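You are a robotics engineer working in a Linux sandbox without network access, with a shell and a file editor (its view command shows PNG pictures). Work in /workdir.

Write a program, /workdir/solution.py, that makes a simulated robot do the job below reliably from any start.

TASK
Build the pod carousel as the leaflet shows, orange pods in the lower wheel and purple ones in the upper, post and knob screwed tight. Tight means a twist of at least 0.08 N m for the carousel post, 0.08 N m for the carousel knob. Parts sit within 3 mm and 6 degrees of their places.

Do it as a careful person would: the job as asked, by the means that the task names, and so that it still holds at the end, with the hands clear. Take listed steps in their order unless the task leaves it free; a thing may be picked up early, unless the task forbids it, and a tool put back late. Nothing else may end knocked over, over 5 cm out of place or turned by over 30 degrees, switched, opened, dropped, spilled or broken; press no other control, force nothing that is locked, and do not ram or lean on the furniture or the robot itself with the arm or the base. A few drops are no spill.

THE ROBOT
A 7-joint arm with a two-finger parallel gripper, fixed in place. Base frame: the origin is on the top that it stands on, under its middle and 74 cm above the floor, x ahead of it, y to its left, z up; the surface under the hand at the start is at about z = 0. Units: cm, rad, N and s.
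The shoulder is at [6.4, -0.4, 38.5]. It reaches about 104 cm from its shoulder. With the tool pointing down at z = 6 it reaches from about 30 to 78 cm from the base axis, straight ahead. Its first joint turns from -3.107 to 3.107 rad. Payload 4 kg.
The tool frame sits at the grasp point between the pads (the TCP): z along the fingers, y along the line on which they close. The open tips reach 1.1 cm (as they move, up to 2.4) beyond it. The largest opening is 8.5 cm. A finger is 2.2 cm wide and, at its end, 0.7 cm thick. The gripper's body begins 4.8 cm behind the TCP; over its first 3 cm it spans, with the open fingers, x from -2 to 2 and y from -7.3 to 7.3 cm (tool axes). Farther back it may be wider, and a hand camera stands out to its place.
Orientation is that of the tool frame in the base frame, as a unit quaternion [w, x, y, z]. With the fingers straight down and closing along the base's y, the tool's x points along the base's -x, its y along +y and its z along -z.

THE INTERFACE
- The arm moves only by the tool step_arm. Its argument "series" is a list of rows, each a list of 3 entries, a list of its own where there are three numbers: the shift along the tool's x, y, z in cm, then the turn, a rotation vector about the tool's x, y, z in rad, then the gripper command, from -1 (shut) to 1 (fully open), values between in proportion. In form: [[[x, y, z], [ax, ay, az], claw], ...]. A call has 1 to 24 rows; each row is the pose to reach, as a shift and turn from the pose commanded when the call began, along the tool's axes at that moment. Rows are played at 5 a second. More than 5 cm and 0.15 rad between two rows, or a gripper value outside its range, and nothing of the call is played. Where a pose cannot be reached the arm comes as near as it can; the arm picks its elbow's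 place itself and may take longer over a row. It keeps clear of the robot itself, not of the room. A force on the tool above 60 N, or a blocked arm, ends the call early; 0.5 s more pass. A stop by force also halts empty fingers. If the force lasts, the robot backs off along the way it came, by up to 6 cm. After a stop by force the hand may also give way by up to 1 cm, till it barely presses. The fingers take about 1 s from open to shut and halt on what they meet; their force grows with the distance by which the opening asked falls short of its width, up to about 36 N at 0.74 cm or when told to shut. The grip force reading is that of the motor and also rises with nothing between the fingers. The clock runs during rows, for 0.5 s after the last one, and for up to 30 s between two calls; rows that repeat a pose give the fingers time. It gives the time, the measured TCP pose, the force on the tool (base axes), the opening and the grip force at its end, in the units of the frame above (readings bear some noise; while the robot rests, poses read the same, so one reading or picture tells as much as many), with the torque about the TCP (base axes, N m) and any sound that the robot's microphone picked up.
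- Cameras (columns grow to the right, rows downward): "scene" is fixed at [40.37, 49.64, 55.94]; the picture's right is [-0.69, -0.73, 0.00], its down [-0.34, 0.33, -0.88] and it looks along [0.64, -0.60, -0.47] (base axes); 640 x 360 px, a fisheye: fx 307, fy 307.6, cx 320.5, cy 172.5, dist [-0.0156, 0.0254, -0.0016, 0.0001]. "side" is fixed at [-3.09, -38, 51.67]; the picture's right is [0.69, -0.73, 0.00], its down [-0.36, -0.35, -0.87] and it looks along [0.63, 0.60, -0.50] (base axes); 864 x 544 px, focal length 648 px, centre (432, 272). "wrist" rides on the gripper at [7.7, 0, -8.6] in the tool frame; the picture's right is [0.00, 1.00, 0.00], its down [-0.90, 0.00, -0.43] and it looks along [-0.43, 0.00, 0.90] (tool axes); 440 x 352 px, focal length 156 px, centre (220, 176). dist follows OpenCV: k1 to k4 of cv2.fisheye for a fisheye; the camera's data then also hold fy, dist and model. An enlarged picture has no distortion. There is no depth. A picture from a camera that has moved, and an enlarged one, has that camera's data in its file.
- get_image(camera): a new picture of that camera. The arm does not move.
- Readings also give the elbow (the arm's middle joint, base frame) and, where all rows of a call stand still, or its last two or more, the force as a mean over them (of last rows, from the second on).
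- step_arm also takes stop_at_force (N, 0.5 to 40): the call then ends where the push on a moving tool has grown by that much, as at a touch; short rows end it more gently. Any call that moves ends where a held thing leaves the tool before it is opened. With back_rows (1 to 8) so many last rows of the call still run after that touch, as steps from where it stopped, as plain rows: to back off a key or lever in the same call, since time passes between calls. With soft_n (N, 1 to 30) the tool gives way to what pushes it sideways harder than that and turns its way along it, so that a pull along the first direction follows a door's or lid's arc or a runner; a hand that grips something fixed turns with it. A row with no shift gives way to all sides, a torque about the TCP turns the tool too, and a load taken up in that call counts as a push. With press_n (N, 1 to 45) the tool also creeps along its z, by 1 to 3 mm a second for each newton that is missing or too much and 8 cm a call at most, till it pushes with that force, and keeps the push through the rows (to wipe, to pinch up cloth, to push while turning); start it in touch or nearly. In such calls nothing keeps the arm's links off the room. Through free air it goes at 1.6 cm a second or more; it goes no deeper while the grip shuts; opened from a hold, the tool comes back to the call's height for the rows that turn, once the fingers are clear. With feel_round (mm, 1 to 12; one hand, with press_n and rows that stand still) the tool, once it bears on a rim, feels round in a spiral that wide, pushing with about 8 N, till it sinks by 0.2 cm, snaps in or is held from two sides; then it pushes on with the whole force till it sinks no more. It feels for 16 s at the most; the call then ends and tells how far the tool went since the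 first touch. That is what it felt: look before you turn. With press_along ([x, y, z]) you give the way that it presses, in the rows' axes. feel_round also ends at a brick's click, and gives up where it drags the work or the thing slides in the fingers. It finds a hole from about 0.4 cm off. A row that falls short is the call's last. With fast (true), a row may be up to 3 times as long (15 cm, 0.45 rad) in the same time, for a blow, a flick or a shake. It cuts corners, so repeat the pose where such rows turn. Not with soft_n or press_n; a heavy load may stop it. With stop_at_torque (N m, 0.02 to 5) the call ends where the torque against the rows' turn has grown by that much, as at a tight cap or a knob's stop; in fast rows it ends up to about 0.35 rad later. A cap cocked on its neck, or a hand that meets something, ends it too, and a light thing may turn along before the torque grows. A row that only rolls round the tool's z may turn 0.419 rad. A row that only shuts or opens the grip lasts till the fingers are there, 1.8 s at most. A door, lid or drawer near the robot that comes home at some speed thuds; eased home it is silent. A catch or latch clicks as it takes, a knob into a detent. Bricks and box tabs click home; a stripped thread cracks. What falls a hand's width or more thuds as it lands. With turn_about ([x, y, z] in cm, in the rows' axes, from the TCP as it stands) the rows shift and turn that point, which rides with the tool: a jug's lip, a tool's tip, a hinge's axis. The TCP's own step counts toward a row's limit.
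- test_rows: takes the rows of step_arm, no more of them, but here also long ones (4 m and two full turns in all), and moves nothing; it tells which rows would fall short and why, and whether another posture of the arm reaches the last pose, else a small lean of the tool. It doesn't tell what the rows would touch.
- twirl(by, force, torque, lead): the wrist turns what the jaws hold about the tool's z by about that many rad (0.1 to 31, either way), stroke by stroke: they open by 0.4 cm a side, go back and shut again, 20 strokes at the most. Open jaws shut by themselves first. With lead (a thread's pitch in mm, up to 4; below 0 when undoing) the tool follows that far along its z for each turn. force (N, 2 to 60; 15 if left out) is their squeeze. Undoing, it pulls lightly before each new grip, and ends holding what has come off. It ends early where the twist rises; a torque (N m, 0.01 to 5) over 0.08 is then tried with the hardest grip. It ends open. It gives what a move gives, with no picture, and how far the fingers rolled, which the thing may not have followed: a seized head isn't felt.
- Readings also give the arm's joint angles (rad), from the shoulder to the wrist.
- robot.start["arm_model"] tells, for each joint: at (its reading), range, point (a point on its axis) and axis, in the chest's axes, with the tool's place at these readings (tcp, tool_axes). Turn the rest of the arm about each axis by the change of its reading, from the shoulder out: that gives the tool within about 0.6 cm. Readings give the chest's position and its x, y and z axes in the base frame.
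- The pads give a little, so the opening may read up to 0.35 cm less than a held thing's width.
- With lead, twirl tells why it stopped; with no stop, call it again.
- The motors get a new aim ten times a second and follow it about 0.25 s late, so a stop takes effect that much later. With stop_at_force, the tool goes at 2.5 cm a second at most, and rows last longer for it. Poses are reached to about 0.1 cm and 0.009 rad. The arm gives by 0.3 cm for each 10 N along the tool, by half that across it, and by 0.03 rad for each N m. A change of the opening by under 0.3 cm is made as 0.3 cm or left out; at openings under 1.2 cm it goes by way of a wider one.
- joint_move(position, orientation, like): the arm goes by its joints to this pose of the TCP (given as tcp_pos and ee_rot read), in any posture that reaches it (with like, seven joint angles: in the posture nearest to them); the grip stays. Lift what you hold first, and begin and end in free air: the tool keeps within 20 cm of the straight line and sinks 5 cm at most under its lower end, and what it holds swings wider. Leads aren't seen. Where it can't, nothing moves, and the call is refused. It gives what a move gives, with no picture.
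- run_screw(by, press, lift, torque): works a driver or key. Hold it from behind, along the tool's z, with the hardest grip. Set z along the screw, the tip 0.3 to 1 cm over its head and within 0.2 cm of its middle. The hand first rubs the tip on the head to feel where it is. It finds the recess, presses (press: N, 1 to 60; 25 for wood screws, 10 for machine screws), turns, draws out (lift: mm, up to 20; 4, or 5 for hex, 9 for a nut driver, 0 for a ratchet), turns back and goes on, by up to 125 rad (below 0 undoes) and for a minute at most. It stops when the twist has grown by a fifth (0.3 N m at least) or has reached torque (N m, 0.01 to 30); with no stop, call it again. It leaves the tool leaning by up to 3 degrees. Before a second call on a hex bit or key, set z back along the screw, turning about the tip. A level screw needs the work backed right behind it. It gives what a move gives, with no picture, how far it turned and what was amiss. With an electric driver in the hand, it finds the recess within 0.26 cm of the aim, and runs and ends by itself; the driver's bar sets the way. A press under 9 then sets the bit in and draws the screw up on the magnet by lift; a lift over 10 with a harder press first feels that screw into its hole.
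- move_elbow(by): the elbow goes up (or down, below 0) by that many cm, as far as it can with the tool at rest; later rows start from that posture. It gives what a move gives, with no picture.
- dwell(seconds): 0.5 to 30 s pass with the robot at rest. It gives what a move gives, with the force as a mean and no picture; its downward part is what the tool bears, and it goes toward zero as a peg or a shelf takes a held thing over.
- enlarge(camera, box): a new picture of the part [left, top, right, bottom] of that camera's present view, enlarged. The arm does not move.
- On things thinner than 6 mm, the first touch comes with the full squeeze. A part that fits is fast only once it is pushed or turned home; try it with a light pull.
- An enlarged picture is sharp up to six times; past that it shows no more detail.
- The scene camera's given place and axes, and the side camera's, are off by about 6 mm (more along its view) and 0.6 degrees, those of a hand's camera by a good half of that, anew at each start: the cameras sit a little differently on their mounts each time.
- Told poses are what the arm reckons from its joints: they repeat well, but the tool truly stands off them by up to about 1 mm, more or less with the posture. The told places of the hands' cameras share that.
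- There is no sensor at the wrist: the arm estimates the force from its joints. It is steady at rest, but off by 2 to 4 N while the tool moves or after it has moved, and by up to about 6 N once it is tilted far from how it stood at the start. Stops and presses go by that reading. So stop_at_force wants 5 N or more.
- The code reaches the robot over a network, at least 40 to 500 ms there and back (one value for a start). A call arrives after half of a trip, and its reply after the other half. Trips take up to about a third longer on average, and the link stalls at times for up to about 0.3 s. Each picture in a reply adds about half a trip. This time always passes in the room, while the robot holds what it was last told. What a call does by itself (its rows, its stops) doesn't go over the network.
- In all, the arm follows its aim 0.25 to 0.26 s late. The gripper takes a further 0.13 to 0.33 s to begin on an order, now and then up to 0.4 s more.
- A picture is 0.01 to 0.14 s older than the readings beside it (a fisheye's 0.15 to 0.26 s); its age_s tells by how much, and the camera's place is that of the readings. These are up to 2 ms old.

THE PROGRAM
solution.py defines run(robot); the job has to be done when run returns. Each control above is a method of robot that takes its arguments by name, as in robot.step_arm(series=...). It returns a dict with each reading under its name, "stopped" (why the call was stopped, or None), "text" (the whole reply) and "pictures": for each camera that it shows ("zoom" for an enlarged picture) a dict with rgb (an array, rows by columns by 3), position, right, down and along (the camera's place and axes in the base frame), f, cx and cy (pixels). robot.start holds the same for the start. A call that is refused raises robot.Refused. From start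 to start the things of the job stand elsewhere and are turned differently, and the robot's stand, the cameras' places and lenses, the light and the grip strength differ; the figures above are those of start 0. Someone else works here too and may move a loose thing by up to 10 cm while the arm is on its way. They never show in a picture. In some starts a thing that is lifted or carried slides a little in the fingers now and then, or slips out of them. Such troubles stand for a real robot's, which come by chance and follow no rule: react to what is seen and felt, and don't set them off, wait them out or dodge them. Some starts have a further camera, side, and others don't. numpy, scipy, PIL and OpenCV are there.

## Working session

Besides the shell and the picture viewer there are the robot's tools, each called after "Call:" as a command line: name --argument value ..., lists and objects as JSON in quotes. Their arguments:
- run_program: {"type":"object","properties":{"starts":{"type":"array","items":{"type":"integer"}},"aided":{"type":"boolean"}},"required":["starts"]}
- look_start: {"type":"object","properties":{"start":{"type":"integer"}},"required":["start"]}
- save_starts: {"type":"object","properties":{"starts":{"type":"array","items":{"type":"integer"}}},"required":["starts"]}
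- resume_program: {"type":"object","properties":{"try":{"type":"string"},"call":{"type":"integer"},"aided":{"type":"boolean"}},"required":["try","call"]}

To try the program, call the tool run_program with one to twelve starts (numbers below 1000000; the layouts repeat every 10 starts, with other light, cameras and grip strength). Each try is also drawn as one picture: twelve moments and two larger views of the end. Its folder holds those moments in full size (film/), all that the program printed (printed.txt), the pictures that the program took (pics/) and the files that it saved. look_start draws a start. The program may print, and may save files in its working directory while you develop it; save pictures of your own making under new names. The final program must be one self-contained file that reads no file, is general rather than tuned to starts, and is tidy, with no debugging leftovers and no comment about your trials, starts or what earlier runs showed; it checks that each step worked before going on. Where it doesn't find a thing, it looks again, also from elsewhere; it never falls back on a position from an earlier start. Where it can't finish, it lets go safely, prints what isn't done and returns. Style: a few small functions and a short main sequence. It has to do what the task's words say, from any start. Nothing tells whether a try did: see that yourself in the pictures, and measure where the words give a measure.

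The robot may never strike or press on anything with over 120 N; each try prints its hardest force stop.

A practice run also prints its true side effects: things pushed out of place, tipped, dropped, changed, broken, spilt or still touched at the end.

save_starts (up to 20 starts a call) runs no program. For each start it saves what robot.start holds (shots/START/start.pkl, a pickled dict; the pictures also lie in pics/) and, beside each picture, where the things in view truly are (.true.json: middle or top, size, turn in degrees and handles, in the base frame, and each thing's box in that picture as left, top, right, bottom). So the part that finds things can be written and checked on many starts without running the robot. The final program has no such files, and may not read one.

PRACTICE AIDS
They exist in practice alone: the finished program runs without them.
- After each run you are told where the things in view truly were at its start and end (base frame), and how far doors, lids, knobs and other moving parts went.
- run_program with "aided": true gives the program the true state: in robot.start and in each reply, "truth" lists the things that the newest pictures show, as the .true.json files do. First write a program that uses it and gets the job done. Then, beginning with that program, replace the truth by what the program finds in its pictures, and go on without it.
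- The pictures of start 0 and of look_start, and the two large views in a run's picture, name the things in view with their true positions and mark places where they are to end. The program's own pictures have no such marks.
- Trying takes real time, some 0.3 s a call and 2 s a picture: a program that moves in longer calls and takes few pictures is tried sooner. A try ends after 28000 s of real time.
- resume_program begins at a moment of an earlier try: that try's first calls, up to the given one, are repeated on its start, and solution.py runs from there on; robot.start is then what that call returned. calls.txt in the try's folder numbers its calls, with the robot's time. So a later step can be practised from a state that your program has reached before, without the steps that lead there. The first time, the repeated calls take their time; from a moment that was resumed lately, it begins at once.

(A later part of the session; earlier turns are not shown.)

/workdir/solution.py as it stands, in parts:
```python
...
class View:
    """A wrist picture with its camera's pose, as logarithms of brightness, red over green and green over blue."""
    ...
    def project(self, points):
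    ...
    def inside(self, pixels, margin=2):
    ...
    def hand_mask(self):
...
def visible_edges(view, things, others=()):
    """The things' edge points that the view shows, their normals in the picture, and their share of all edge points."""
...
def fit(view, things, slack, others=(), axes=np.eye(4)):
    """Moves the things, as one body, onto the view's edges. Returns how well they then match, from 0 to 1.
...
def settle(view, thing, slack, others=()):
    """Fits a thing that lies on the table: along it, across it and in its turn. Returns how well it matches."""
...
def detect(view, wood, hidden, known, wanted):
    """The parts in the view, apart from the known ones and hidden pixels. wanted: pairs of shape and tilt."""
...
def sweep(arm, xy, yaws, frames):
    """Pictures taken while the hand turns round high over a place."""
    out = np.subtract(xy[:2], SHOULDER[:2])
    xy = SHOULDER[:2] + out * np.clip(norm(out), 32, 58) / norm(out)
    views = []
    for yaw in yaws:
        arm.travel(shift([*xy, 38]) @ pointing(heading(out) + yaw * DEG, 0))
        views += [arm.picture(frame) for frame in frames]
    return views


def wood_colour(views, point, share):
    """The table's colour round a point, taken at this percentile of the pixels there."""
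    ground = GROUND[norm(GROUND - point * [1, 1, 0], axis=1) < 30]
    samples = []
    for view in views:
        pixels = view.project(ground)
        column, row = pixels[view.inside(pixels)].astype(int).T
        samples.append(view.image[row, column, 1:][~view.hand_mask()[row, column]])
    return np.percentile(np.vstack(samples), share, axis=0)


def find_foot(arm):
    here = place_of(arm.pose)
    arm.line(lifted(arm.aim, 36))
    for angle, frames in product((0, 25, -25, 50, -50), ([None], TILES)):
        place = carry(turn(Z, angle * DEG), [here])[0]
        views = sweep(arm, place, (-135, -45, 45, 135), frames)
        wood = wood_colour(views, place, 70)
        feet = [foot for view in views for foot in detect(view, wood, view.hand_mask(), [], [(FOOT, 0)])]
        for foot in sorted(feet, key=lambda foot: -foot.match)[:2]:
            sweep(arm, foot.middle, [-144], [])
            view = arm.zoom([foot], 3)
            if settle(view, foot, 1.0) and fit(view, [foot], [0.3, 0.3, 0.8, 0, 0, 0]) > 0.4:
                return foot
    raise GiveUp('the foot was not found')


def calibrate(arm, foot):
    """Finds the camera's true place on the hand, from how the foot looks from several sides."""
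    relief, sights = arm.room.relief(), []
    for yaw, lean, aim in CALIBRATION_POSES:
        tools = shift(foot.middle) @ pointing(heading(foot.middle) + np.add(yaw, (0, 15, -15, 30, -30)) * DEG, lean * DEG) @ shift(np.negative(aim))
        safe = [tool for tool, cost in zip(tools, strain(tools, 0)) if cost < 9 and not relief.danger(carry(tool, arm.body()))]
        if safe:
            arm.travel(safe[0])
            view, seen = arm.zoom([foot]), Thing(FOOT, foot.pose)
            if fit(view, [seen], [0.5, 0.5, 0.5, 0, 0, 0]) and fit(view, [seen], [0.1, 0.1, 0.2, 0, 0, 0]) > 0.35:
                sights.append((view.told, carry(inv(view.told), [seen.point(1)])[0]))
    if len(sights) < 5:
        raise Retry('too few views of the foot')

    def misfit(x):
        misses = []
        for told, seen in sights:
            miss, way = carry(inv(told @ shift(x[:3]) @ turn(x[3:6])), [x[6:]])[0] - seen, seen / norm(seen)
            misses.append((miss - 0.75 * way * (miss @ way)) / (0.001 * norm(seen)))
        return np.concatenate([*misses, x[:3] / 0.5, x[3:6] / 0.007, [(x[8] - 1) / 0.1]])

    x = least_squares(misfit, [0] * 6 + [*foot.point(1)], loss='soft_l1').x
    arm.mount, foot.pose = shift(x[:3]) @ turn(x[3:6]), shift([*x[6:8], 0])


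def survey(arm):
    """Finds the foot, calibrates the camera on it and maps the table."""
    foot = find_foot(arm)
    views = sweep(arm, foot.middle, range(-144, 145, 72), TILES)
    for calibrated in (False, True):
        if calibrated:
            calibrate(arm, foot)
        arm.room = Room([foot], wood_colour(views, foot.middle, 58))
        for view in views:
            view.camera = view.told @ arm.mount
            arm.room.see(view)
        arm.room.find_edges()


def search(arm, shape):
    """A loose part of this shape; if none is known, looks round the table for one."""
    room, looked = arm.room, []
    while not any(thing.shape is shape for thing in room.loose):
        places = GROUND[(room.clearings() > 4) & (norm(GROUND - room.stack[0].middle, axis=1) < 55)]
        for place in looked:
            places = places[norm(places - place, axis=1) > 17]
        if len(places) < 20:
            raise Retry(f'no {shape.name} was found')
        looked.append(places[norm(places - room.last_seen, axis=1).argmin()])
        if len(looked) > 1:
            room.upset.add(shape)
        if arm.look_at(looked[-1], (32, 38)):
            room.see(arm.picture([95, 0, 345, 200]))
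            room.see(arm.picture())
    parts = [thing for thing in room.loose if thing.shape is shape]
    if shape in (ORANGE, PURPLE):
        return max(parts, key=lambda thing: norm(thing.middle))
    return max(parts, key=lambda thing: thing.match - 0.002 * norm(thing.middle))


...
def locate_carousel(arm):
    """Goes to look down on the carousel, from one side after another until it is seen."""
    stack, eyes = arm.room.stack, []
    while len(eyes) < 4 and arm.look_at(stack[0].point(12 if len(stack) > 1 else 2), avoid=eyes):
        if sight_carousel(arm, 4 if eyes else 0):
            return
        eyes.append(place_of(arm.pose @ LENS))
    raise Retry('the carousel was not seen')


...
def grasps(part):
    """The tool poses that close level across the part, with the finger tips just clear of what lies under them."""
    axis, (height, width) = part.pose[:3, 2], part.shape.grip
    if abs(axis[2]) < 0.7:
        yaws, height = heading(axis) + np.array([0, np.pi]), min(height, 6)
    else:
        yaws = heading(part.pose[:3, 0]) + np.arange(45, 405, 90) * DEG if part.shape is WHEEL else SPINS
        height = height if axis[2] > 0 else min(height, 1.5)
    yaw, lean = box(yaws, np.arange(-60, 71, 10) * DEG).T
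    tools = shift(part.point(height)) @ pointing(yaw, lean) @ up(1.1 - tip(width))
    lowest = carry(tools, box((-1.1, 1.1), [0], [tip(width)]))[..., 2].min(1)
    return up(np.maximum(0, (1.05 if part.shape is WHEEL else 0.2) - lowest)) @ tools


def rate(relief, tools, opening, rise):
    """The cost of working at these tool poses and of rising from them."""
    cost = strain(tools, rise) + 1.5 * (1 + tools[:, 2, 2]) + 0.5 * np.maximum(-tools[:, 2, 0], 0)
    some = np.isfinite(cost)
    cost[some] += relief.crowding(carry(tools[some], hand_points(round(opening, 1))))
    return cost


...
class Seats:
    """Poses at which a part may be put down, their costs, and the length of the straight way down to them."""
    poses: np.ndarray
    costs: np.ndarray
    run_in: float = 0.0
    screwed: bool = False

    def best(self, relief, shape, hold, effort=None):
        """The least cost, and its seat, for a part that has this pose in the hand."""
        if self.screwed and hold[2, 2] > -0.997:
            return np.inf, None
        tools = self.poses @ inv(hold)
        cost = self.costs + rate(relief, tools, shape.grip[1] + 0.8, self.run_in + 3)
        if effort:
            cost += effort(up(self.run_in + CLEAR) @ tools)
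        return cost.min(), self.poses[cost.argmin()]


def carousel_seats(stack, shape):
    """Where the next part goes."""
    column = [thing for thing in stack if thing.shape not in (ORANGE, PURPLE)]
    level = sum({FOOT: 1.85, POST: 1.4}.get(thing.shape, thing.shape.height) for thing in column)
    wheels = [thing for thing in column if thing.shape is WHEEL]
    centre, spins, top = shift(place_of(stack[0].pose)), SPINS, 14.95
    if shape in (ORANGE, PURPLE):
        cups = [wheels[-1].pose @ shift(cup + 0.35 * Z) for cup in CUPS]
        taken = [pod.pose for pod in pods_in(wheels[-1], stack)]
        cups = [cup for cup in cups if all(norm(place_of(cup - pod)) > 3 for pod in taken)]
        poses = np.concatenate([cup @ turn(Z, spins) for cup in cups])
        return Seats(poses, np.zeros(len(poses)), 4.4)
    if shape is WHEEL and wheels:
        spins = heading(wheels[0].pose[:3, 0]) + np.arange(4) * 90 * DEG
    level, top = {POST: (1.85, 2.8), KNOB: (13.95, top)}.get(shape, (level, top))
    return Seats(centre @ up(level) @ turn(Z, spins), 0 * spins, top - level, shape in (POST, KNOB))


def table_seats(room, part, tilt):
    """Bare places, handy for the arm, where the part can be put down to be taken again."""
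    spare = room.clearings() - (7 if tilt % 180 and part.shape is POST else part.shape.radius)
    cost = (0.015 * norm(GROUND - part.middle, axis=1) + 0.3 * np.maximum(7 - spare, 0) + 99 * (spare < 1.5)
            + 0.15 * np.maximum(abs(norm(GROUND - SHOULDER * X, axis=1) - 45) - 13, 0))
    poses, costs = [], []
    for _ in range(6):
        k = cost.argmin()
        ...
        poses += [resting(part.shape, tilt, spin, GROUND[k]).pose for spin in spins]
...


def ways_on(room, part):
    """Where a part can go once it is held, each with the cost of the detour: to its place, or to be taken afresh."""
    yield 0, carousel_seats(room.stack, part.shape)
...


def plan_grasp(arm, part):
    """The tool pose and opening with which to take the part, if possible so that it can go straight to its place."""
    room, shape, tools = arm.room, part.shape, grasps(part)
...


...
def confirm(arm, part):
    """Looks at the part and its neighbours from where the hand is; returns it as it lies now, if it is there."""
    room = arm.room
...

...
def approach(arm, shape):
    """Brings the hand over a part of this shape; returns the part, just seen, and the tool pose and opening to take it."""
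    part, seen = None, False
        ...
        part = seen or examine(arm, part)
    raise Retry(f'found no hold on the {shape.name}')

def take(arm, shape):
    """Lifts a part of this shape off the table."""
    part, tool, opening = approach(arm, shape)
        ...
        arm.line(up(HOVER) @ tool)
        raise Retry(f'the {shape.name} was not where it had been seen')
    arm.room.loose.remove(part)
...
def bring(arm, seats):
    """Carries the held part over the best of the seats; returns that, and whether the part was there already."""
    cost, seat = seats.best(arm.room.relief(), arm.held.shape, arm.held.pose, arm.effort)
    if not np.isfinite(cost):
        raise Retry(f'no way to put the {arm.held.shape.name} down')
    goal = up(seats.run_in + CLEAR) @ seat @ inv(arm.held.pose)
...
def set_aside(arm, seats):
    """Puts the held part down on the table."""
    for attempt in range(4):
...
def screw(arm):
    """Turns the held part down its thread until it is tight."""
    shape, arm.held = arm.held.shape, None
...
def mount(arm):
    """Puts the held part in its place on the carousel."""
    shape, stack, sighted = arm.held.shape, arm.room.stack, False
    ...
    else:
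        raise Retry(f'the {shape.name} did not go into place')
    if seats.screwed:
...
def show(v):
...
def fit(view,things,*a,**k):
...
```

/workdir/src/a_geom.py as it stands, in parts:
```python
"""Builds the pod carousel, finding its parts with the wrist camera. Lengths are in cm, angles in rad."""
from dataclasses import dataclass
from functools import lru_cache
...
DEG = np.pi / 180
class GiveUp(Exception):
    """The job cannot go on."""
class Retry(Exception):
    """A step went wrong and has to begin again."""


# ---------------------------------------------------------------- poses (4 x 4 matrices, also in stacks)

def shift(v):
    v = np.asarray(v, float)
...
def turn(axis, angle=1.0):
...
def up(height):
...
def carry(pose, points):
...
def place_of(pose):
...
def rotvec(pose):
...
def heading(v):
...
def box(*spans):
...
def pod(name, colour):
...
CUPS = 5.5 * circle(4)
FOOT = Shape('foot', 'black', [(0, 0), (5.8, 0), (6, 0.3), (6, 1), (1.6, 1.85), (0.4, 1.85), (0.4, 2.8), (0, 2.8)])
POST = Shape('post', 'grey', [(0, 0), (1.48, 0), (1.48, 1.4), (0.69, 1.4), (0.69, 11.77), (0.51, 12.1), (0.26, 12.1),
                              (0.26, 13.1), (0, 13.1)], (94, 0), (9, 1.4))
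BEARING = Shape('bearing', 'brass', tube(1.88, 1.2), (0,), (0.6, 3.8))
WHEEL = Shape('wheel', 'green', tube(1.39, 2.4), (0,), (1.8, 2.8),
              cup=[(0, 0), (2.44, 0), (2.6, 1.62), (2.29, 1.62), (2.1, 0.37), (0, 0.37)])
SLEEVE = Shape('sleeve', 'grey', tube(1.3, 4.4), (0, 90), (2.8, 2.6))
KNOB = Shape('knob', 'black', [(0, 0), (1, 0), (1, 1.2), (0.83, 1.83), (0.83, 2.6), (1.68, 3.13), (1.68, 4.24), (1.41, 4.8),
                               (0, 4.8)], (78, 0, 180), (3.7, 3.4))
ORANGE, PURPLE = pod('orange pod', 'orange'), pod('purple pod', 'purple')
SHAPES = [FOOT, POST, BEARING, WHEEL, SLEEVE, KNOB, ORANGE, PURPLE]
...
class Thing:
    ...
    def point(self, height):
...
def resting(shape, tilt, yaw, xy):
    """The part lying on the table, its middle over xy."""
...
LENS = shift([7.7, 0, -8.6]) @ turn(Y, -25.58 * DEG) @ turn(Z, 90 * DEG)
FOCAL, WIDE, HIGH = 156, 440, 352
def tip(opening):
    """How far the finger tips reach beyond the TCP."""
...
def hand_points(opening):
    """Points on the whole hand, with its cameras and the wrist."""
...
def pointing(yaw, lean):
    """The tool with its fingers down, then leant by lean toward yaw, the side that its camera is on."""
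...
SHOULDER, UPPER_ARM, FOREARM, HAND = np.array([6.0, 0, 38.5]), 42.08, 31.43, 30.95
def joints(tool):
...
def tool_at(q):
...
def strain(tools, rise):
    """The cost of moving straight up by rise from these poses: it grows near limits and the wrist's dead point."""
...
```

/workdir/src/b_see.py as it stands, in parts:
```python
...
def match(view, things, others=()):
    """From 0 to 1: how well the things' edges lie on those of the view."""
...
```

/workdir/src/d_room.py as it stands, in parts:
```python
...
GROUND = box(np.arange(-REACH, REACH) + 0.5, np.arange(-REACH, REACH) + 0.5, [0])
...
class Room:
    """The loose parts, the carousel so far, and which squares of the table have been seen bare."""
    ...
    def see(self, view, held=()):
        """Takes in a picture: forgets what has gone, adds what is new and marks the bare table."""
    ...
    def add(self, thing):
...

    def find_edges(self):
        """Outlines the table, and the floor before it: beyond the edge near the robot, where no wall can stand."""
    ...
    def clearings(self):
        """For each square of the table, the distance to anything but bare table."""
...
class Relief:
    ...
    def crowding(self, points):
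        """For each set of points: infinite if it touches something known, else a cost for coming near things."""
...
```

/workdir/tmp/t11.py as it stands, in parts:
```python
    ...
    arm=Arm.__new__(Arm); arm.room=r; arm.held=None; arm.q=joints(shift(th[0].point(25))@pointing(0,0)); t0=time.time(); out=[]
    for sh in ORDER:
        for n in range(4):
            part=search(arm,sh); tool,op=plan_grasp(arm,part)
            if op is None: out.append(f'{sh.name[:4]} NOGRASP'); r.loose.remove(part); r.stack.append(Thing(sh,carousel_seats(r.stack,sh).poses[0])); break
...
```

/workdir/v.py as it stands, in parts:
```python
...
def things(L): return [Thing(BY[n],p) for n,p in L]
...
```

```bash
cd /workdir && cat > src/e_arm.py <<'EOF'


# ---------------------------------------------------------------- moving and looking

class Arm:
    """The robot, with the pose it was last told and the part it holds.

    mount: the camera's true pose in its told one. datum: the robot's frame in one whose z is 0 on the table.
    """

    def __init__(self, robot, room):
        self.robot, self.room, self.held, self.claw = robot, room, None, 1.0
        self.mount = self.datum = np.eye(4)
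        self.read(robot.start)
        self.aim = self.pose

    def read(self, reply):
        w, x, y, z = reply['ee_rot']
        self.pose = self.datum @ shift(reply['tcp_pos']) @ turn(Rotation.from_quat([x, y, z, w]).as_rotvec())
        self.q, self.opening = np.array(reply['joint angles']), reply['opening']

    def finish(self, reply, goal):
        """Takes in the reply to a move; tells whether the goal was reached."""
        self.read(reply)
        arrived = not reply['stopped'] and close(goal, self.pose, 0.3, 0.025)
        self.aim = goal if arrived else self.pose
        if self.held and ('left the tool' in reply['text'] or self.opening < self.held.shape.grip[1] - 0.55):
            self.lose()
        return arrived

    def lose(self):
        shape, self.held = self.held.shape, None
        self.room.upset.add(shape)
        self.room.last_seen = place_of(self.pose) * [1, 1, 0]
        raise Dropped(f'the {shape.name} left the fingers')

    @property
    def load(self):
        return [Thing(self.held.shape, self.pose @ self.held.pose)] if self.held else []

    def body(self):
        """Points on the hand and on what it holds, in the tool's frame."""
        hand = hand_points(round(self.opening, 1))
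        return np.vstack([hand, carry(self.held.pose, self.held.shape.hull)]) if self.held else hand

    def line(self, goal, force=None, step=3.0):
        """Moves straight to a pose, stopping at a touch if a force is given; tells whether it got there."""
        start, way = self.aim, inv(self.aim) @ goal
        count = int(max(norm(place_of(way)) / step, norm(rotvec(way)) / 0.12)) + 1
        shares = np.arange(1, count + 1)[:24] / count
        rows = [[(place_of(way) * share).tolist(), (rotvec(way) * share).tolist(), self.claw] for share in shares]
        reply = self.robot.step_arm(series=rows, **({'stop_at_force': force} if force else {}))
        if count <= 24:
            return self.finish(reply, goal)
        return self.finish(reply, start @ shift(rows[-1][0]) @ turn(rows[-1][1])) and self.line(goal, force, step)

    def grip(self, opening):
        self.claw = float(np.clip(opening / 4.25 - 1, -1, 1))
        self.finish(self.robot.step_arm(series=[[[0, 0, 0], [0, 0, 0], self.claw]] * 2), self.aim)

    def swing(self, q):
        """Goes to a posture by the joints."""
        pose = tool_at(q)
        x, y, z, w = Rotation.from_matrix(pose[:3, :3]).as_quat().tolist()
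        position = place_of(inv(self.datum) @ pose).tolist()
        try:
            reply = self.robot.joint_move(position=position, orientation=[w, x, y, z], like=q.tolist())
        except self.robot.Refused:
            raise Retry('a move was refused') from None
        if not self.finish(reply, pose) and reply['stopped']:
            raise Retry('the arm was stopped on its way')

    def route(self, goal):
        """The lowest way to a pose that clears everything: where to rise to, and the postures to go by from there."""
        relief, body, options = self.room.relief(), self.body(), []
        for level in range(0, 50, 2):
            start, end = lifted(self.aim, level), lifted(goal, level)
            for way in ways(self.q if start is self.aim else joints(start), joints(end), bool(self.held)):
                danger = relief.danger(carry(tool_at(np.linspace(way[:-1], way[1:], 9)[1:-1].reshape(-1, 7)), body))
                options.append((danger + 0.01 * level, start, way[1:]))
                if not danger:
                    return start, way[1:]
        return min(options, key=lambda option: option[0])[1:]

    def travel(self, goal):
        if not close(self.aim, goal):
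            start, postures = self.route(goal)
            if start is not self.aim:
                self.line(start)
            for q in postures:
                self.swing(q)
        if not close(self.aim, goal, 0.01, 0.001) and not self.line(goal):
            raise Retry('the arm fell short')

    def carry_to(self, goal):
        """Travels with a load; if the goal is high up, keeps the load low until it is close by."""
        relief, body, back = self.room.relief(), self.body(), place_of(self.aim - goal) * [1, 1, 0]
        rise = carry(goal, body)[:, 2].min() - 6
        if rise > 4 and self.aim[2, 3] < goal[2, 3] - 4:
            for distance, angle in product((14, 17, 20, 24), (0, 25, -25, 50, -50)):
                stop = shift(carry(turn(Z, angle * DEG), [back])[0] * distance / (norm(back) + 0.1) - rise * Z) @ goal
                if distance < norm(back) - 3 and strain(stop[None], rise) < 9 and not relief.danger(carry(stop, body)):
                    self.travel(stop)
                    break
        self.travel(goal)

    def picture(self, frame=None):
        reply = self.robot.enlarge(camera='wrist', box=frame) if frame else self.robot.get_image(camera='wrist')
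        return View(reply['pictures']['zoom' if frame else 'wrist'], self.pose, self.opening, self.mount, self.datum)

    def zoom(self, things, margin=1.2):
        """An enlarged picture of these things."""
        points = carry(inv(self.pose @ LENS @ self.mount), np.vstack([piece for thing in things for piece in thing.pieces]))
        size = np.array([WIDE, HIGH])
        pixels = (size / 2 + FOCAL * points[:, :2] / np.maximum(points[:, 2:], 1)).clip(0, size)
        low, high = pixels.min(0), pixels.max(0)
        half = size / 2 * np.clip(((high - low + 2 * margin * FOCAL / norm(points.mean(0))) / size).max(), 1 / 6, 0.99)
        centre = np.clip((low + high) / 2, half, size - half)
        return self.picture([*(centre - half).tolist(), *(centre + half).tolist()])

    def effort(self, tools):
        return 0.25 * norm((joints(tools) - self.q) * [1, 1, 1, 1, 1, 1, 0.5], axis=-1)

    def look_at(self, point, eyes, distances=(21, 26, 32)):
        """Brings the camera safely over a point, on another side than the eyes used so far, and adds it to these."""
        options = box(np.arange(0, 360, 20) * DEG, np.array([0, 25, 50, -25]) * DEG, distances, np.array([-10, 8]) * DEG)
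        yaw, lean, distance, inward = options.T
        aims = place_of(LENS) + distance[:, None] * (np.outer(np.cos(inward), Z) - np.outer(np.sin(inward), X))
        tools = shift(point) @ pointing(yaw, lean) @ shift(-aims)
        slant = (place_of(tools @ LENS) - point) / distance[:, None]
        cost = strain(tools, 0) + self.effort(tools) + 0.08 * distance + 4 * (1 - slant[:, 2])
        for eye in eyes:
            cost += 3 * (slant @ (eye - point) / norm(eye - point) > 0.95)
        if self.held:
            cost += 2 * (inward > 0)
        relief, body = self.room.relief(), self.body()
        for tool in tools[np.argsort(cost)[:np.isfinite(cost).sum()]]:
            if not relief.danger(carry(tool, body) - 1.5 * Z):
                self.travel(tool)
                eyes.append(place_of(tool @ LENS))
                return True
        return False


def close(pose, other, distance=1.2, angle=0.15):
    way = inv(pose) @ other
    return norm(place_of(way)) < distance and norm(rotvec(way)) < angle


def lifted(pose, level):
    """The pose raised straight up toward a level, as far as the arm can follow."""
    for rise in np.arange(level - pose[2, 3], 0.5, -2):
        if np.isfinite(strain(pose[None], rise)[0]):
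            return up(rise) @ pose
    return pose


def ways(start, end, also_straight):
    """Chains of postures from one to another: with the joints turning evenly, and with the tool going straight."""
    sweep = abs(end - start)[:6].max()
    yield np.linspace(start, end, int(sweep / 0.8) + 2)
    if also_straight:
        tools = tool_at(np.linspace(start, end, int(max(sweep / 0.5, abs(end - start)[6])) + 2))
        tools[:, :3, 3] = np.linspace(*place_of(tools[[0, -1]]), len(tools))
        way = np.vstack([start, joints(tools[1:])])
        if np.isfinite(strain(tools[1:], 0)).all() and abs(np.diff(way, axis=0)).max() < 1.2:
            yield way
EOF
python - <<'EOF'
p='/workdir/src/a_geom.py'; s=open(p).read()
s=s.replace('''    """A step went wrong and has to begin again."""
''','''    """A step went wrong and has to begin again."""


class Dropped(Retry):
    """The held part has left the fingers."""
''')
open(p,'w').write(s)
EOF
cat > src/f_job.py <<'EOF'


# ---------------------------------------------------------------- getting one's bearings

TILES = [[0, 24, 220, 200], [220, 24, 440, 200]]
CALIBRATION_POSES = [(135, 0, (7.7, 0, 33)), (120, 0, (0, 0, 14)), (70, 0, (7, 9, 15)), (30, 25, (0, 0, 19)),
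                     (0, 0, (10, 0, 17)), (-50, 0, (1, 0, 13)), (-90, 0, (7, -9, 15)), (-120, 25, (3, 0, 15))]


def sweep(arm, xy, yaws, frames):
    """Pictures taken while the hand turns round high over a place."""
    out = np.subtract(xy[:2], SHOULDER[:2])
    xy = SHOULDER[:2] + out * np.clip(norm(out), 32, 58) / norm(out)
    views = []
    for yaw in yaws:
        arm.travel(shift([*xy, 38]) @ pointing(heading(out) + yaw * DEG, 0))
        views += [arm.picture(frame) for frame in frames]
    return views


def wood_colour(views, point, share):
    """The table's colour round a point, taken at this percentile of the pixels there."""
    ground = GROUND[norm(GROUND - point * [1, 1, 0], axis=1) < 30]
    samples = []
    for view in views:
        pixels = view.project(ground)
        column, row = pixels[view.inside(pixels)].astype(int).T
        samples.append(view.image[row, column, 1:][~view.hand_mask()[row, column]])
    return np.percentile(np.vstack(samples), share, axis=0)


def find_foot(arm):
    here = place_of(arm.pose)
    arm.line(lifted(arm.aim, 36))
    for angle, frames in product((0, 25, -25, 50, -50), ([None], TILES)):
        place = carry(turn(Z, angle * DEG), [here])[0]
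        views = sweep(arm, place, (-135, -45, 45, 135), frames)
        wood = wood_colour(views, place, 70)
        feet = [foot for view in views for foot in detect(view, wood, view.hand_mask(), [], [(FOOT, 0)])]
        for foot in sorted(feet, key=lambda foot: -foot.match)[:2]:
            sweep(arm, foot.middle, [-144], [])
            view = arm.zoom([foot], 3)
            if settle(view, foot, 1.0) and fit(view, [foot], [0.3, 0.3, 0.8, 0, 0, 0]) > 0.4:
                return foot
    raise GiveUp('the foot was not found')


def calibrate(arm, foot):
    """Finds the camera's true place on the hand and the table's level, from how the foot looks from several sides."""
    relief, sights = arm.room.relief(), []
    for yaw, lean, aim in CALIBRATION_POSES:
        yaws = heading(foot.middle) + np.add(yaw, (0, 15, -15, 30, -30)) * DEG
        tools = shift(foot.middle) @ pointing(yaws, lean * DEG) @ shift(np.negative(aim))
        safe = [tool for tool in tools[strain(tools, 0) < 9] if not relief.danger(carry(tool, arm.body()))]
        if safe:
            arm.travel(safe[0])
            view, seen = arm.zoom([foot]), Thing(FOOT, foot.pose)
            if fit(view, [seen], [0.5, 0.5, 0.5, 0, 0, 0]) and fit(view, [seen], [0.1, 0.1, 0.2, 0, 0, 0]) > 0.45:
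                sights.append((view.told, carry(inv(view.camera), [seen.point(1)])[0]))
    if len(sights) < 5:
        raise Retry('too few views of the foot')

    def misfit(x):
        misses = []
        for told, seen in sights:
            miss, way = carry(inv(told @ shift(x[:3]) @ turn(x[3:6])), [x[6:]])[0] - seen, seen / norm(seen)
            misses.append((miss - 0.75 * way * (miss @ way)) / (0.001 * norm(seen)))
        return np.concatenate([*misses, x[:3] / 0.5, x[3:6] / 0.007, [(x[8] - 1) / 0.15]])

    x = least_squares(misfit, [0] * 6 + [*foot.point(1)], loss='soft_l1').x
    arm.mount, arm.datum, foot.pose = shift(x[:3]) @ turn(x[3:6]), up(1 - x[8]), shift([*x[6:8], 0])
    arm.pose, arm.aim = arm.datum @ arm.pose, arm.datum @ arm.aim


def survey(arm):
    """Finds the foot, calibrates the camera on it and maps the table."""
    foot = find_foot(arm)
    views = sweep(arm, foot.middle, range(-144, 145, 72), TILES)
    for calibrated in (False, True):
        if calibrated:
            calibrate(arm, foot)
        arm.room = Room([foot], wood_colour(views, foot.middle, 58))
        for view in views:
            view.camera = arm.datum @ view.told @ arm.mount
            arm.room.see(view)
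        arm.room.find_edges()


def search(arm, shape):
    """A loose part of this shape; if none is known, looks round the table for one."""
    room, looked = arm.room, []
    while not any(thing.shape is shape for thing in room.loose):
        places = GROUND[(room.clearings() > 4) & (norm(GROUND - room.stack[0].middle, axis=1) < 55)]
        for place in looked:
            places = places[norm(places - place, axis=1) > 17]
        if len(places) < 20:
            room.doubted.clear()
            raise Retry(f'no {shape.name} was found')
        looked.append(places[norm(places - room.last_seen, axis=1).argmin()])
        if len(looked) > 1:
            room.upset.add(shape)
        if arm.look_at(looked[-1], [], (32, 38)):
            room.see(arm.picture([95, 0, 345, 200]))
            room.see(arm.picture())
    parts = [thing for thing in room.loose if thing.shape is shape]
    if shape in PODS:
        return max(parts, key=lambda thing: norm(thing.middle))
    return max(parts, key=lambda thing: thing.match - 0.002 * norm(thing.middle))


def confirm(arm, part):
    """Looks at the part and its neighbours from where the hand is; returns it as it lies now, if it is there."""
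    room = arm.room
    room.see(arm.picture())
    for near in room.like(part)[:1]:
        view, seen = arm.zoom([near], 1.5), Thing(part.shape, near.pose)
        others = [thing for thing in room.loose + room.stack if thing is not near and norm(thing.middle - part.middle) < 20]
        settle(view, seen, 0.3, others)
        if settle(view, seen, 0.08, others) > 0.36 and visible_edges(view, [seen], others)[2] > 0.4:
            near.pose, near.match, near.blur = seen.pose, seen.match, seen.blur
            return near


def examine(arm, part, eyes):
    """Looks at a doubtful part from two more sides; returns it, or forgets it if it does not show."""
    for _ in range(2):
        if arm.look_at(part.middle, eyes) and (seen := confirm(arm, part)):
            return seen
    for thing in arm.room.like(part):
        arm.room.loose.remove(thing)
        arm.room.doubted.append(thing)


def pods_in(wheel, stack):
    return [thing for thing in stack if thing.shape in PODS and abs(thing.pose[2, 3] - wheel.pose[2, 3]) < 1]


def cups_of(wheel):
    return wheel.pose @ shift(CUPS + 0.35 * Z)


def fit_carousel(view, stack, others):
    """Fits the place of the carousel and the turn of each wheel; returns how well they match."""
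    fit(view, stack, [0.3, 0.3, 0, 0, 0, 0.06], others)
    for wheel in (thing for thing in stack if thing.shape is WHEEL):
        tier = [wheel] + pods_in(wheel, stack)
        rest = others + [thing for thing in stack if thing not in tier]
        if visible_edges(view, tier, rest)[2] > 0.3:
            fit(view, tier, [0, 0, 0, 0, 0, 0.06], rest)
    return fit(view, stack, [0.05, 0.05, 0, 0, 0, 0], others)


def carousel_in_place(arm):
    """Whether the carousel, seen from where the hand is, stands as it is believed to."""
    stack, view = arm.room.stack, arm.zoom(arm.room.stack)
    seen = [Thing(thing.shape, thing.pose) for thing in stack]
    before, after = match(view, stack, arm.load), fit_carousel(view, seen, arm.load)
    moved = max(norm(thing.middle - old.middle) for thing, old in zip(seen, stack))
    return after > 0.33 and (moved < 0.25 or after < before + 0.05)


def locate_carousel(arm, eyes):
    """Goes to look down on the carousel and corrects its place; returns the view."""
    stack = arm.room.stack
    for attempt in range(4):
        if arm.look_at(stack[0].point(12 if len(stack) > 1 else 2), eyes):
            seen = [Thing(thing.shape, thing.pose) for thing in stack]
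            if attempt:
                fit(arm.picture(), seen, [0.4 * attempt ** 2, 0.4 * attempt ** 2, 0, 0, 0, 0.3], arm.load)
            view = arm.zoom(seen)
            if fit_carousel(view, seen, arm.load) > 0.36:
                stack[:] = seen
                return view
    raise Retry('the carousel was not seen')


def shows(view, part, stack):
    """How well the view shows a part in its place on the carousel."""
    others = [thing for thing in stack if norm(thing.middle - part.middle) > 0.5 or thing.shape is not part.shape]
    return fit(view, [Thing(part.shape, part.pose)], [0.08, 0.08, 0, 0, 0, 0], others)


def inspect(arm):
    """Looks whether the last parts are on the carousel, from up to three sides, and strikes out those that are not."""
    room, eyes = arm.room, []
    wheels = [k for k, thing in enumerate(room.stack) if thing.shape is WHEEL]
    doubtful = {len(room.stack) - 1, *range(wheels[-1] + 1 if wheels else 99, len(room.stack))} - {0}
    for _ in range(3):
        view = locate_carousel(arm, eyes)
        doubtful = {k for k in doubtful if shows(view, room.stack[k], room.stack) < 0.38}
        if not doubtful:
            return
    for k in sorted(doubtful, reverse=True):
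        room.upset.add(room.stack[k].shape)
        room.last_seen = room.stack.pop(k).middle * [1, 1, 0]
    raise Retry('a part is missing from the carousel')


# ---------------------------------------------------------------- planning holds and places

SPINS = np.arange(0, 360, 15) * DEG
HOVER, LIFT, CLEAR = 7.0, 2.5, 1.5
POST_TOP = 14.95


def grasps(part):
    """The tool poses that close level across the part, with the finger tips just clear of what lies under them."""
    axis, (height, width) = part.pose[:3, 2], part.shape.grip
    if abs(axis[2]) < 0.7:
        yaws, height = heading(axis) + np.array([0, np.pi]), min(height, 6)
    else:
        yaws = heading(part.pose[:3, 0]) + np.arange(45, 405, 90) * DEG if part.shape is WHEEL else SPINS
        height = height if axis[2] > 0 else min(height, 1.5)
    yaw, lean = box(yaws, np.arange(-60, 71, 10) * DEG).T
    tools = shift(part.point(height)) @ pointing(yaw, lean) @ up(1.1 - tip(width))
    lowest = carry(tools, box((-1.1, 1.1), [0], [tip(width)]))[..., 2].min(1)
    return up(np.maximum(0, (1.05 if part.shape is WHEEL else 0.2) - lowest)) @ tools


def rate(relief, tools, opening, rise):
    """The cost of working at these tool poses and of rising from them."""
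    cost = strain(tools, rise) + 1.5 * (1 + tools[:, 2, 2]) + 0.5 * np.maximum(-tools[:, 2, 0], 0)
    some = np.isfinite(cost)
    cost[some] += relief.crowding(carry(tools[some], hand_points(round(opening, 1))))
    return cost


@dataclass
class Seats:
    """Poses at which a part may be put down, their costs, and the length of the straight way down to them."""
    poses: np.ndarray
    costs: np.ndarray
    run_in: float
    screwed: bool = False

    def best(self, relief, shape, hold, effort=None):
        """The least cost, and its seat, for a part that has this pose in the hand."""
        if self.screwed and (hold[2, 2] > -np.cos(2 * DEG) or norm(hold[:2, 3]) > 0.25):
            return np.inf, None
        tools = self.poses @ inv(hold)
        cost = self.costs + rate(relief, tools, shape.grip[1] + 0.8, max(self.run_in + CLEAR, 5))
        if effort:
            cost += effort(up(self.run_in + CLEAR) @ tools)
        return cost.min(), self.poses[cost.argmin()]


def carousel_seats(stack, shape):
    """Where the next part goes."""
    wheels = [thing for thing in stack if thing.shape is WHEEL]
    if shape in PODS:
        pods = pods_in(wheels[-1], stack)
        cups = [cup for cup in cups_of(wheels[-1]) if all(norm(place_of(cup - pod.pose)) > 3 for pod in pods)]
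        poses = np.concatenate([cup @ turn(Z, SPINS) for cup in cups])
        return Seats(poses, np.zeros(len(poses)), 1.3)
    spins = heading(wheels[0].pose[:3, 0]) + SPINS[::6] if shape is WHEEL and wheels else SPINS
    level = sum({FOOT: 1.85, POST: 1.4}.get(thing.shape, thing.shape.height) for thing in stack if thing.shape not in PODS)
    level, top = {POST: (level, FOOT.height), KNOB: (POST_TOP - 1, POST_TOP)}.get(shape, (level, POST_TOP))
    return Seats(shift(place_of(stack[0].pose)) @ up(level) @ turn(Z, spins), 0 * spins, top - level, shape in THREADS)


def table_seats(room, part, tilt):
    """Bare places, handy for the arm, where the part can be put down to be taken again."""
    spare = room.clearings() - (7 if tilt % 180 and part.shape is POST else part.shape.radius)
    cost = (0.015 * norm(GROUND - part.middle, axis=1) + 0.3 * np.maximum(7 - spare, 0) + 99 * (spare < 1.5)
            + 0.15 * np.maximum(abs(norm(GROUND - SHOULDER * X, axis=1) - 46) - 12, 0))
    poses, costs = [], []
    for _ in range(6):
        k = cost.argmin()
        spins = heading(GROUND[k]) + np.array([90, 120, -90, -120]) * DEG if tilt % 180 else SPINS[::2]
        poses += [resting(part.shape, tilt, spin, GROUND[k]).pose for spin in spins]
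        costs += [cost[k]] * len(spins)
        cost[norm(GROUND - GROUND[k], axis=1) < 10] = 99
    return Seats(np.array(poses), np.array(costs), 1.0)


def ways_on(room, part):
    """Where a part can go once it is held, each with the cost of the detour: to its place, or to be taken afresh."""
    yield 0, carousel_seats(room.stack, part.shape)
    yield 8, table_seats(room, part, 0)
    for tilt in part.shape.rests:
        if tilt % 180:
            yield 18, table_seats(room, part, tilt)


def plan_grasp(arm, part, limit):
    """The tool pose and opening with which to take the part, if possible so that it can go straight to its place."""
    room, shape, tools = arm.room, part.shape, grasps(part)
    relief, cleared = room.relief(), room.relief(part)
    openings = shape.grip[1] + np.array([1.6, 0.9])
    costs = np.array([rate(relief, tools, opening, HOVER) for opening in openings]) + [[0], [0.7]]
    costs = np.where(costs < limit, costs + arm.effort(up(HOVER) @ tools), np.inf)
    total = np.full(costs.shape, np.inf)
    for detour, seats in ways_on(room, part):
        known = {}
        for k in np.flatnonzero(costs.min(0) + detour < total.min()):
            hold = inv(tools[k]) @ part.pose
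            key = tuple(hold[:3, 2].round(2) + 0)
            if key not in known:
                known[key] = seats.best(cleared, shape, hold)[0]
            total[:, k] = np.minimum(total[:, k], costs[:, k] + detour + known[key])
        if total.min() < costs.min() + detour + 8:
            break
    width, k = np.unravel_index(total.argmin(), total.shape)
    return (tools[k], openings[width]) if np.isfinite(total.min()) else (None, None)


# ---------------------------------------------------------------- handling

THREADS = {POST: (1.25, 17), KNOB: (1.0, 25)}   # the pitch in mm, and the least turn that brings the part home
TIGHT = 0.15
NUDGES = np.array([(0, 0), (0, 0), (1, 0), (-1, 0), (0, 1), (0, -1), (2, 0), (-2, 0)]) @ [0.17 * X, 0.17 * Y]


def approach(arm, shape):
    """Brings the hand over a part of this shape; returns the part, just seen, and the tool pose and opening to take it."""
    part, seen, eyes = None, None, []
    for _ in range(8):
        part = part or search(arm, shape)
        arm.room.last_seen = part.middle
        tool, opening = plan_grasp(arm, part, 6 * 2 ** len(eyes))
        if opening and seen and close(arm.aim, up(HOVER) @ tool):
            return part, tool, opening
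        if opening:
            arm.travel(up(HOVER) @ tool)
        seen = opening and confirm(arm, part)
        part = seen or examine(arm, part, eyes)
    raise Retry(f'found no hold on the {shape.name}')


def take(arm, shape):
    """Lifts a part of this shape off the table."""
    part, tool, opening = approach(arm, shape)
    arm.grip(opening)
    arm.line(up(HOVER - 3) @ tool, force=7)
    if arm.line(tool, force=7):
        arm.grip(shape.grip[1] - 0.3 if shape in PODS else 0)
    if not -0.45 < arm.opening - shape.grip[1] < 0.25 or shape in PODS and arm.opening < shape.grip[1] - 0.18:
        arm.grip(opening)
        arm.line(up(HOVER) @ tool)
        raise Retry(f'the {shape.name} was not where it had been seen')
    arm.room.loose.remove(part)
    off_centre = (inv(arm.pose) @ tool)[1, 3]
    arm.held = Thing(shape, shift(-off_centre * Y) @ inv(arm.pose) @ part.pose)
    arm.line(up(LIFT) @ tool)


def check_hold(arm):
    """Looks whether the part has slid in the fingers and, if so, measures how it sits now."""
    shape, believed, view = arm.held.shape, arm.load[0], arm.zoom(arm.load, 1.8)
    axis, pivot, spin = arm.held.pose[:3, 2], arm.pose @ up(tip(arm.opening) - 1.1), 0.015 * (shape is WHEEL)
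    axes = arm.pose @ turn(Y, np.arctan2(axis[0], axis[2]))
    best = still = fit(view, [Thing(shape, believed.pose)], [0.03, 0.03, 0.03, 0, 0.003, spin], axes=axes)
    for pitch, (x, z) in product((0, 0.2, -0.2), ((0, 0), (0, 0.7), (0.6, 0), (-0.6, 0))):
        seen = Thing(shape, pivot @ shift([x, 0, z]) @ turn(Y, pitch) @ inv(pivot) @ believed.pose)
        fit(view, [seen], [0.2, 0.04, 0.2, 0, 0.05, 2 * spin], axes=axes)
        score = fit(view, [seen], [0.06, 0.02, 0.06, 0, 0.02, spin], axes=axes) - 0.04 * norm(seen.middle - believed.middle)
        if score > max(best, still + 0.08):
            best, arm.held.pose = score, inv(arm.pose) @ seen.pose


def bring(arm, seats):
    """Carries the held part over the best of the seats; returns that, and whether the part was there already."""
    cost, seat = seats.best(arm.room.relief(), arm.held.shape, arm.held.pose, arm.effort)
    if not np.isfinite(cost):
        raise Retry(f'no way to put the {arm.held.shape.name} down')
    goal = up(seats.run_in + CLEAR) @ seat @ inv(arm.held.pose)
    there = close(arm.aim, goal)
    arm.carry_to(goal)
    return seat, there


def lower(arm, seat, gap, force):
    """Lowers the held part until it is gap over its seat or touches; returns the height that is left."""
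    tool = seat @ inv(arm.held.pose)
    if arm.load[0].pose[2, 3] < seat[2, 3] + 1 or arm.line(up(0.7) @ tool, force, 0.3):
        arm.line(up(gap) @ tool, 6, 0.15)
    return arm.load[0].pose[2, 3] - seat[2, 3]


def release(arm, rise):
    shape, arm.held = arm.held.shape, None
    arm.grip(shape.grip[1] + 0.8)
    arm.line(up(rise) @ arm.aim)


def set_aside(arm, seats):
    """Puts the held part down on the table."""
    for attempt in range(4):
        seat, there = bring(arm, seats)
        if attempt and there:
            break
        check_hold(arm)
    part = Thing(arm.held.shape, seat, 0.5)
    lower(arm, seat, -1.0, 7)
    release(arm, HOVER)
    arm.room.upset.add(part.shape)
    arm.room.loose.append(part)


def insert(arm, seats, seat, nudge):
    """Lowers the held part into its seat, aiming off by a nudge; if it does not go in, lifts it out again."""
    shape, above = arm.held.shape, arm.aim
    aimed = shift(turn(Z, heading(np.cross(Z, above[:3, 1])))[:3, :3] @ nudge) @ seat
    arm.line(up(seats.run_in + 0.4) @ aimed @ inv(arm.held.pose))
    gap, force, enough = (0.1, 7, 0.5) if shape in PODS else (0.1, 7, 0.8) if seats.screwed else (-0.3, 12, 0.35)
    left = lower(arm, aimed, gap, force)
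    if enough < left < seats.run_in - 1.15:
        left = lower(arm, aimed, gap, force)
    if left > enough:
        arm.line(up(seats.run_in + CLEAR - left) @ arm.aim)
    return left <= enough


def screw(arm):
    """Turns the held part down its thread until it is tight."""
    shape, arm.held = arm.held.shape, None
    (pitch, least), rolled = THREADS[shape], 0
    for _ in range(7):
        reply = arm.robot.twirl(by=31, force=20, torque=TIGHT, lead=pitch)
        arm.finish(reply, arm.aim)
        rolled += reply['fingers rolled']
        tight = 'rose to the torque' in reply['text']
        if tight and (rolled > least or reply['fingers rolled'] < 0.5):
            break
    arm.aim = arm.pose
    arm.grip(shape.grip[1] + 1.6)
    arm.line(up(HOVER) @ arm.aim)
    if not (tight and rolled > least):
        raise GiveUp(f'the {shape.name} could not be screwed tight')


def mount(arm):
    """Puts the held part in its place on the carousel."""
    shape, stack, nudges, checked = arm.held.shape, arm.room.stack, iter(NUDGES), False
    for _ in range(2 * len(NUDGES)):
        seats = carousel_seats(stack, shape)
        seat, there = bring(arm, seats)
        if checked and there and insert(arm, seats, seat, next(nudges, NUDGES[0])):
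            break
        check_hold(arm)
        if not carousel_in_place(arm):
            locate_carousel(arm, [])
        checked = True
    else:
        raise Retry(f'the {shape.name} did not go into place')
    if seats.screwed:
        screw(arm)
    else:
        release(arm, max(seats.run_in + CLEAR, 5))
    stack.append(Thing(shape, seat))


def advance(arm, shape):
    """Fetches a part and mounts it or, where the hold does not suit that, puts it down to be taken afresh."""
    if not arm.held:
        take(arm, shape)
    relief, hold = arm.room.relief(), arm.held.pose
    detour, seats = min(ways_on(arm.room, arm.load[0]), key=lambda way: way[0] + way[1].best(relief, shape, hold)[0])
    if detour:
        set_aside(arm, seats)
    else:
        mount(arm)
        inspect(arm)


# ---------------------------------------------------------------- the job

ORDER = [FOOT, POST, BEARING, WHEEL] + 4 * [ORANGE] + [SLEEVE, WHEEL] + 4 * [PURPLE] + [KNOB]


def still_to_do(stack):
    shapes = ORDER.copy()
    for thing in stack:
        shapes.remove(thing.shape)
    return shapes


def build(arm):
    tries = Counter()
    while shapes := still_to_do(arm.room.stack):
        tries[len(shapes)] += 1
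        if tries[len(shapes)] > 12:
            raise GiveUp(f'the {shapes[0].name} could not be mounted')
        try:
            advance(arm, shapes[0]) if arm.room.stack else survey(arm)
        except Retry as trouble:
            print('Trying again:', trouble)


def run(robot):
    arm = Arm(robot, Room([], None))
    try:
        build(arm)
    except GiveUp as trouble:
        print('Not finished:', trouble)
EOF
python - <<'EOF'
p='/workdir/src/a_geom.py'; s=open(p).read()
s=s.replace("from dataclasses import","from collections import Counter\nfrom dataclasses import")
s=s.replace("ORANGE, PURPLE = pod(","PODS = ORANGE, PURPLE = pod(")
open(p,'w').write(s)
p='/workdir/src/d_room.py'; s=open(p).read()
s=s.replace('''    def find_edges(self):''','''    def like(self, part):
        """The loose things of the part's shape at the part's place."""
        return [thing for thing in self.loose if thing.shape is part.shape and norm(thing.middle - part.middle) < 2.5]

    def find_edges(self):''')
open(p,'w').write(s)
p='/workdir/tmp/t11.py'; s=open(p).read()
s=s.replace("for sh in ORDER:","for sh in ORDER[1:]:").replace("plan_grasp(arm,part)","plan_grasp(arm,part,999)")
open(p,'w').write(s)
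EOF
grep -n "rolled" runs/00[4-7]*/solution.py | head -3; python tmp/t11.py 26 29 22
cat > tmp/t17.py <<'EOF'
exec(open('dv.py').read())
RM=pickle.load(open('tmp/rooms.pkl','rb')); BY={s.name:s for s in SHAPES}
th=[Thing(BY[n],p,m) for n,p,m in RM[29][0]]; r=Room(th[:1],None); r.loose=[t for t in th if t.shape is KNOB]; r.oddness=RM[29][1]; r.find_edges()
k=r.loose[0]; print(k.middle,k.pose[:3,2]); T=grasps(k); rel=r.relief()
for t,s,c in zip(T,strain(T,HOVER),rel.crowding(carry(T,hand_points(5.0)))): print(round(np.degrees(np.arctan2(t[2,0],-t[2,2]))),joints(t).round(1),s.round(1),c.round(1))
import pickle; print([j['range'] for j in pickle.load(open('shots/0/start.pkl','rb'))['arm_model']['joints']])
EOF
python tmp/t17.py 2>&1 | tail -32
```

```text
26 2 po* r31 l-30 2.0/1.4|po r52 l0 0.5/-0.0|be r89 l50 119.8/0.6|wh r51 l-30 1.0/1.0|or r91 l30 2.2/0.2|or r79 l10 0.5/0.0|or r66 l0 0.5/0.0|or r62 l-10 0.6/0.1|sl r32 l-30 1.0/1.0|wh r68 l20 0.6/0.6|pu r43 l-20 0.8/0.3|pu r38 l-20 0.8/0.3|pu r36 l-20 0.8/0.3|pu r32 l-20 1.1/0.3|kn* r51 l30 1.2/0.9|kn r52 l0 0.8/-0.0
29 2 po** r24 l-30 1.4/2.0|po* r44 l-30 1.0/1.0|po r54 l0 0.5/0.6|be r27 l-40 1.2/0.7|wh r62 l-40 1.2/1.2|or r45 l10 0.5/0.0|or r38 l-30 1.2/0.5|or r22 l-40 1.2/1.2|or r16 l-40 1.5/1.2|sl r52 l-30 1.0/1.0|wh r40 l-20 0.8/0.8|pu r78 l40 10.5/0.4|pu r74 l10 0.5/0.0|pu r61 l10 0.5/0.0|pu r52 l-10 0.6/0.1|knob NOGRASP
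22 2 po* r35 l-40 10.9/1.6|po r49 l0 0.6/-0.0|be r87 l30 0.7/0.7|wh r53 l30 1.2/0.7|or r96 l40 1.7/0.4|or r80 l20 0.6/0.1|or r69 l0 1.2/0.0|or r65 l0 0.5/0.0|sl r41 l-30 1.0/1.0|wh r74 l30 0.7/0.7|pu r54 l30 1.4/0.2|pu r46 l-10 0.6/0.1|pu r38 l-20 0.8/0.3|pu r28 l-30 1.7/0.5|kn* r56 l0 2.0/1.2|kn r58 l0 0.5/-0.0
-50 [ 1.3  1.9  0.   2.7 -0.8 -1.2  1.3] inf inf
-40 [ 0.8  2.   0.   2.9 -0.7 -1.7  1.5] inf inf
-30 [ 0.2  1.9  0.   3.  -0.5 -2.   2. ] inf inf
-20 [-0.1  1.5  0.   2.9 -0.2 -1.5  2.6] inf inf
-10 [-0.3  1.1  0.   2.8 -0.1 -0.9  2.8] inf 0.5
0 [-0.4  1.   0.   2.6  0.  -0.4  2.8] inf 0.5
10 [-0.5  0.9  0.   2.4  1.2 -0.   1.7] inf 0.5
20 [-0.5  0.9  0.   2.2 -0.2  0.3 -3.1] inf 0.5
30 [-0.6  1.   0.   2.1 -0.2  0.6  3.1] inf 0.5
40 [-0.6  1.1  0.   1.9 -0.1  0.8  3.1] inf 0.5
50 [-0.6  1.2  0.   1.7 -0.1  1.1  3.1] inf 1.7
60 [-0.6  1.3  0.   1.5 -0.1  1.3  3.1] inf 5.2
70 [-0.6  1.5  0.   1.4 -0.1  1.5  3.1] inf inf
-60 [-0.6  1.3  0.   1.5 -0.1  1.3 -0. ] 0.0 inf
-50 [-0.6  1.2  0.   1.7 -0.1  1.1 -0. ] 0.0 1.4
-40 [-0.6  1.1  0.   1.9 -0.1  0.8 -0. ] 0.0 1.4
-30 [-0.6  1.   0.   2.1 -0.2  0.6 -0. ] 0.0 0.5
-20 [-0.5  0.9  0.   2.2 -0.2  0.3  0. ] 1.0 0.5
-10 [-0.5  0.9  0.   2.4  1.2 -0.  -1.5] inf 0.5
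0 [-0.4  1.   0.   2.6 -0.  -0.4 -0.3] inf 0.5
10 [-0.3  1.1  0.   2.8 -0.1 -0.9 -0.4] inf 0.5
20 [-0.1  1.5  0.   2.9 -0.2 -1.5 -0.6] inf inf
30 [ 0.2  1.9  0.   3.  -0.5 -2.  -1.1] inf inf
40 [ 0.8  2.   0.   2.9 -0.7 -1.7 -1.7] inf inf
50 [ 1.3  1.9  0.   2.7 -0.8 -1.2 -1.9] inf inf
60 [ 1.6  1.9  0.   2.6 -1.1 -0.8 -1.7] inf inf
70 [1.7 1.9 0.  2.4 1.6 0.6 1.8] inf inf
Traceback (most recent call last):
  File "/workdir/tmp/t17.py", line 6, in <module>
    import pickle; print([j['range'] for j in pickle.load(open('shots/0/start.pkl','rb'))['arm_model']['joints']])
                                              ~~~~~~~~~~~~~~~~~~~~~~~~~~~~~~~~~~~~~~~~~~~~~~~~~~~~~~~~^^^^^^^^^^
KeyError: 'joints'
```

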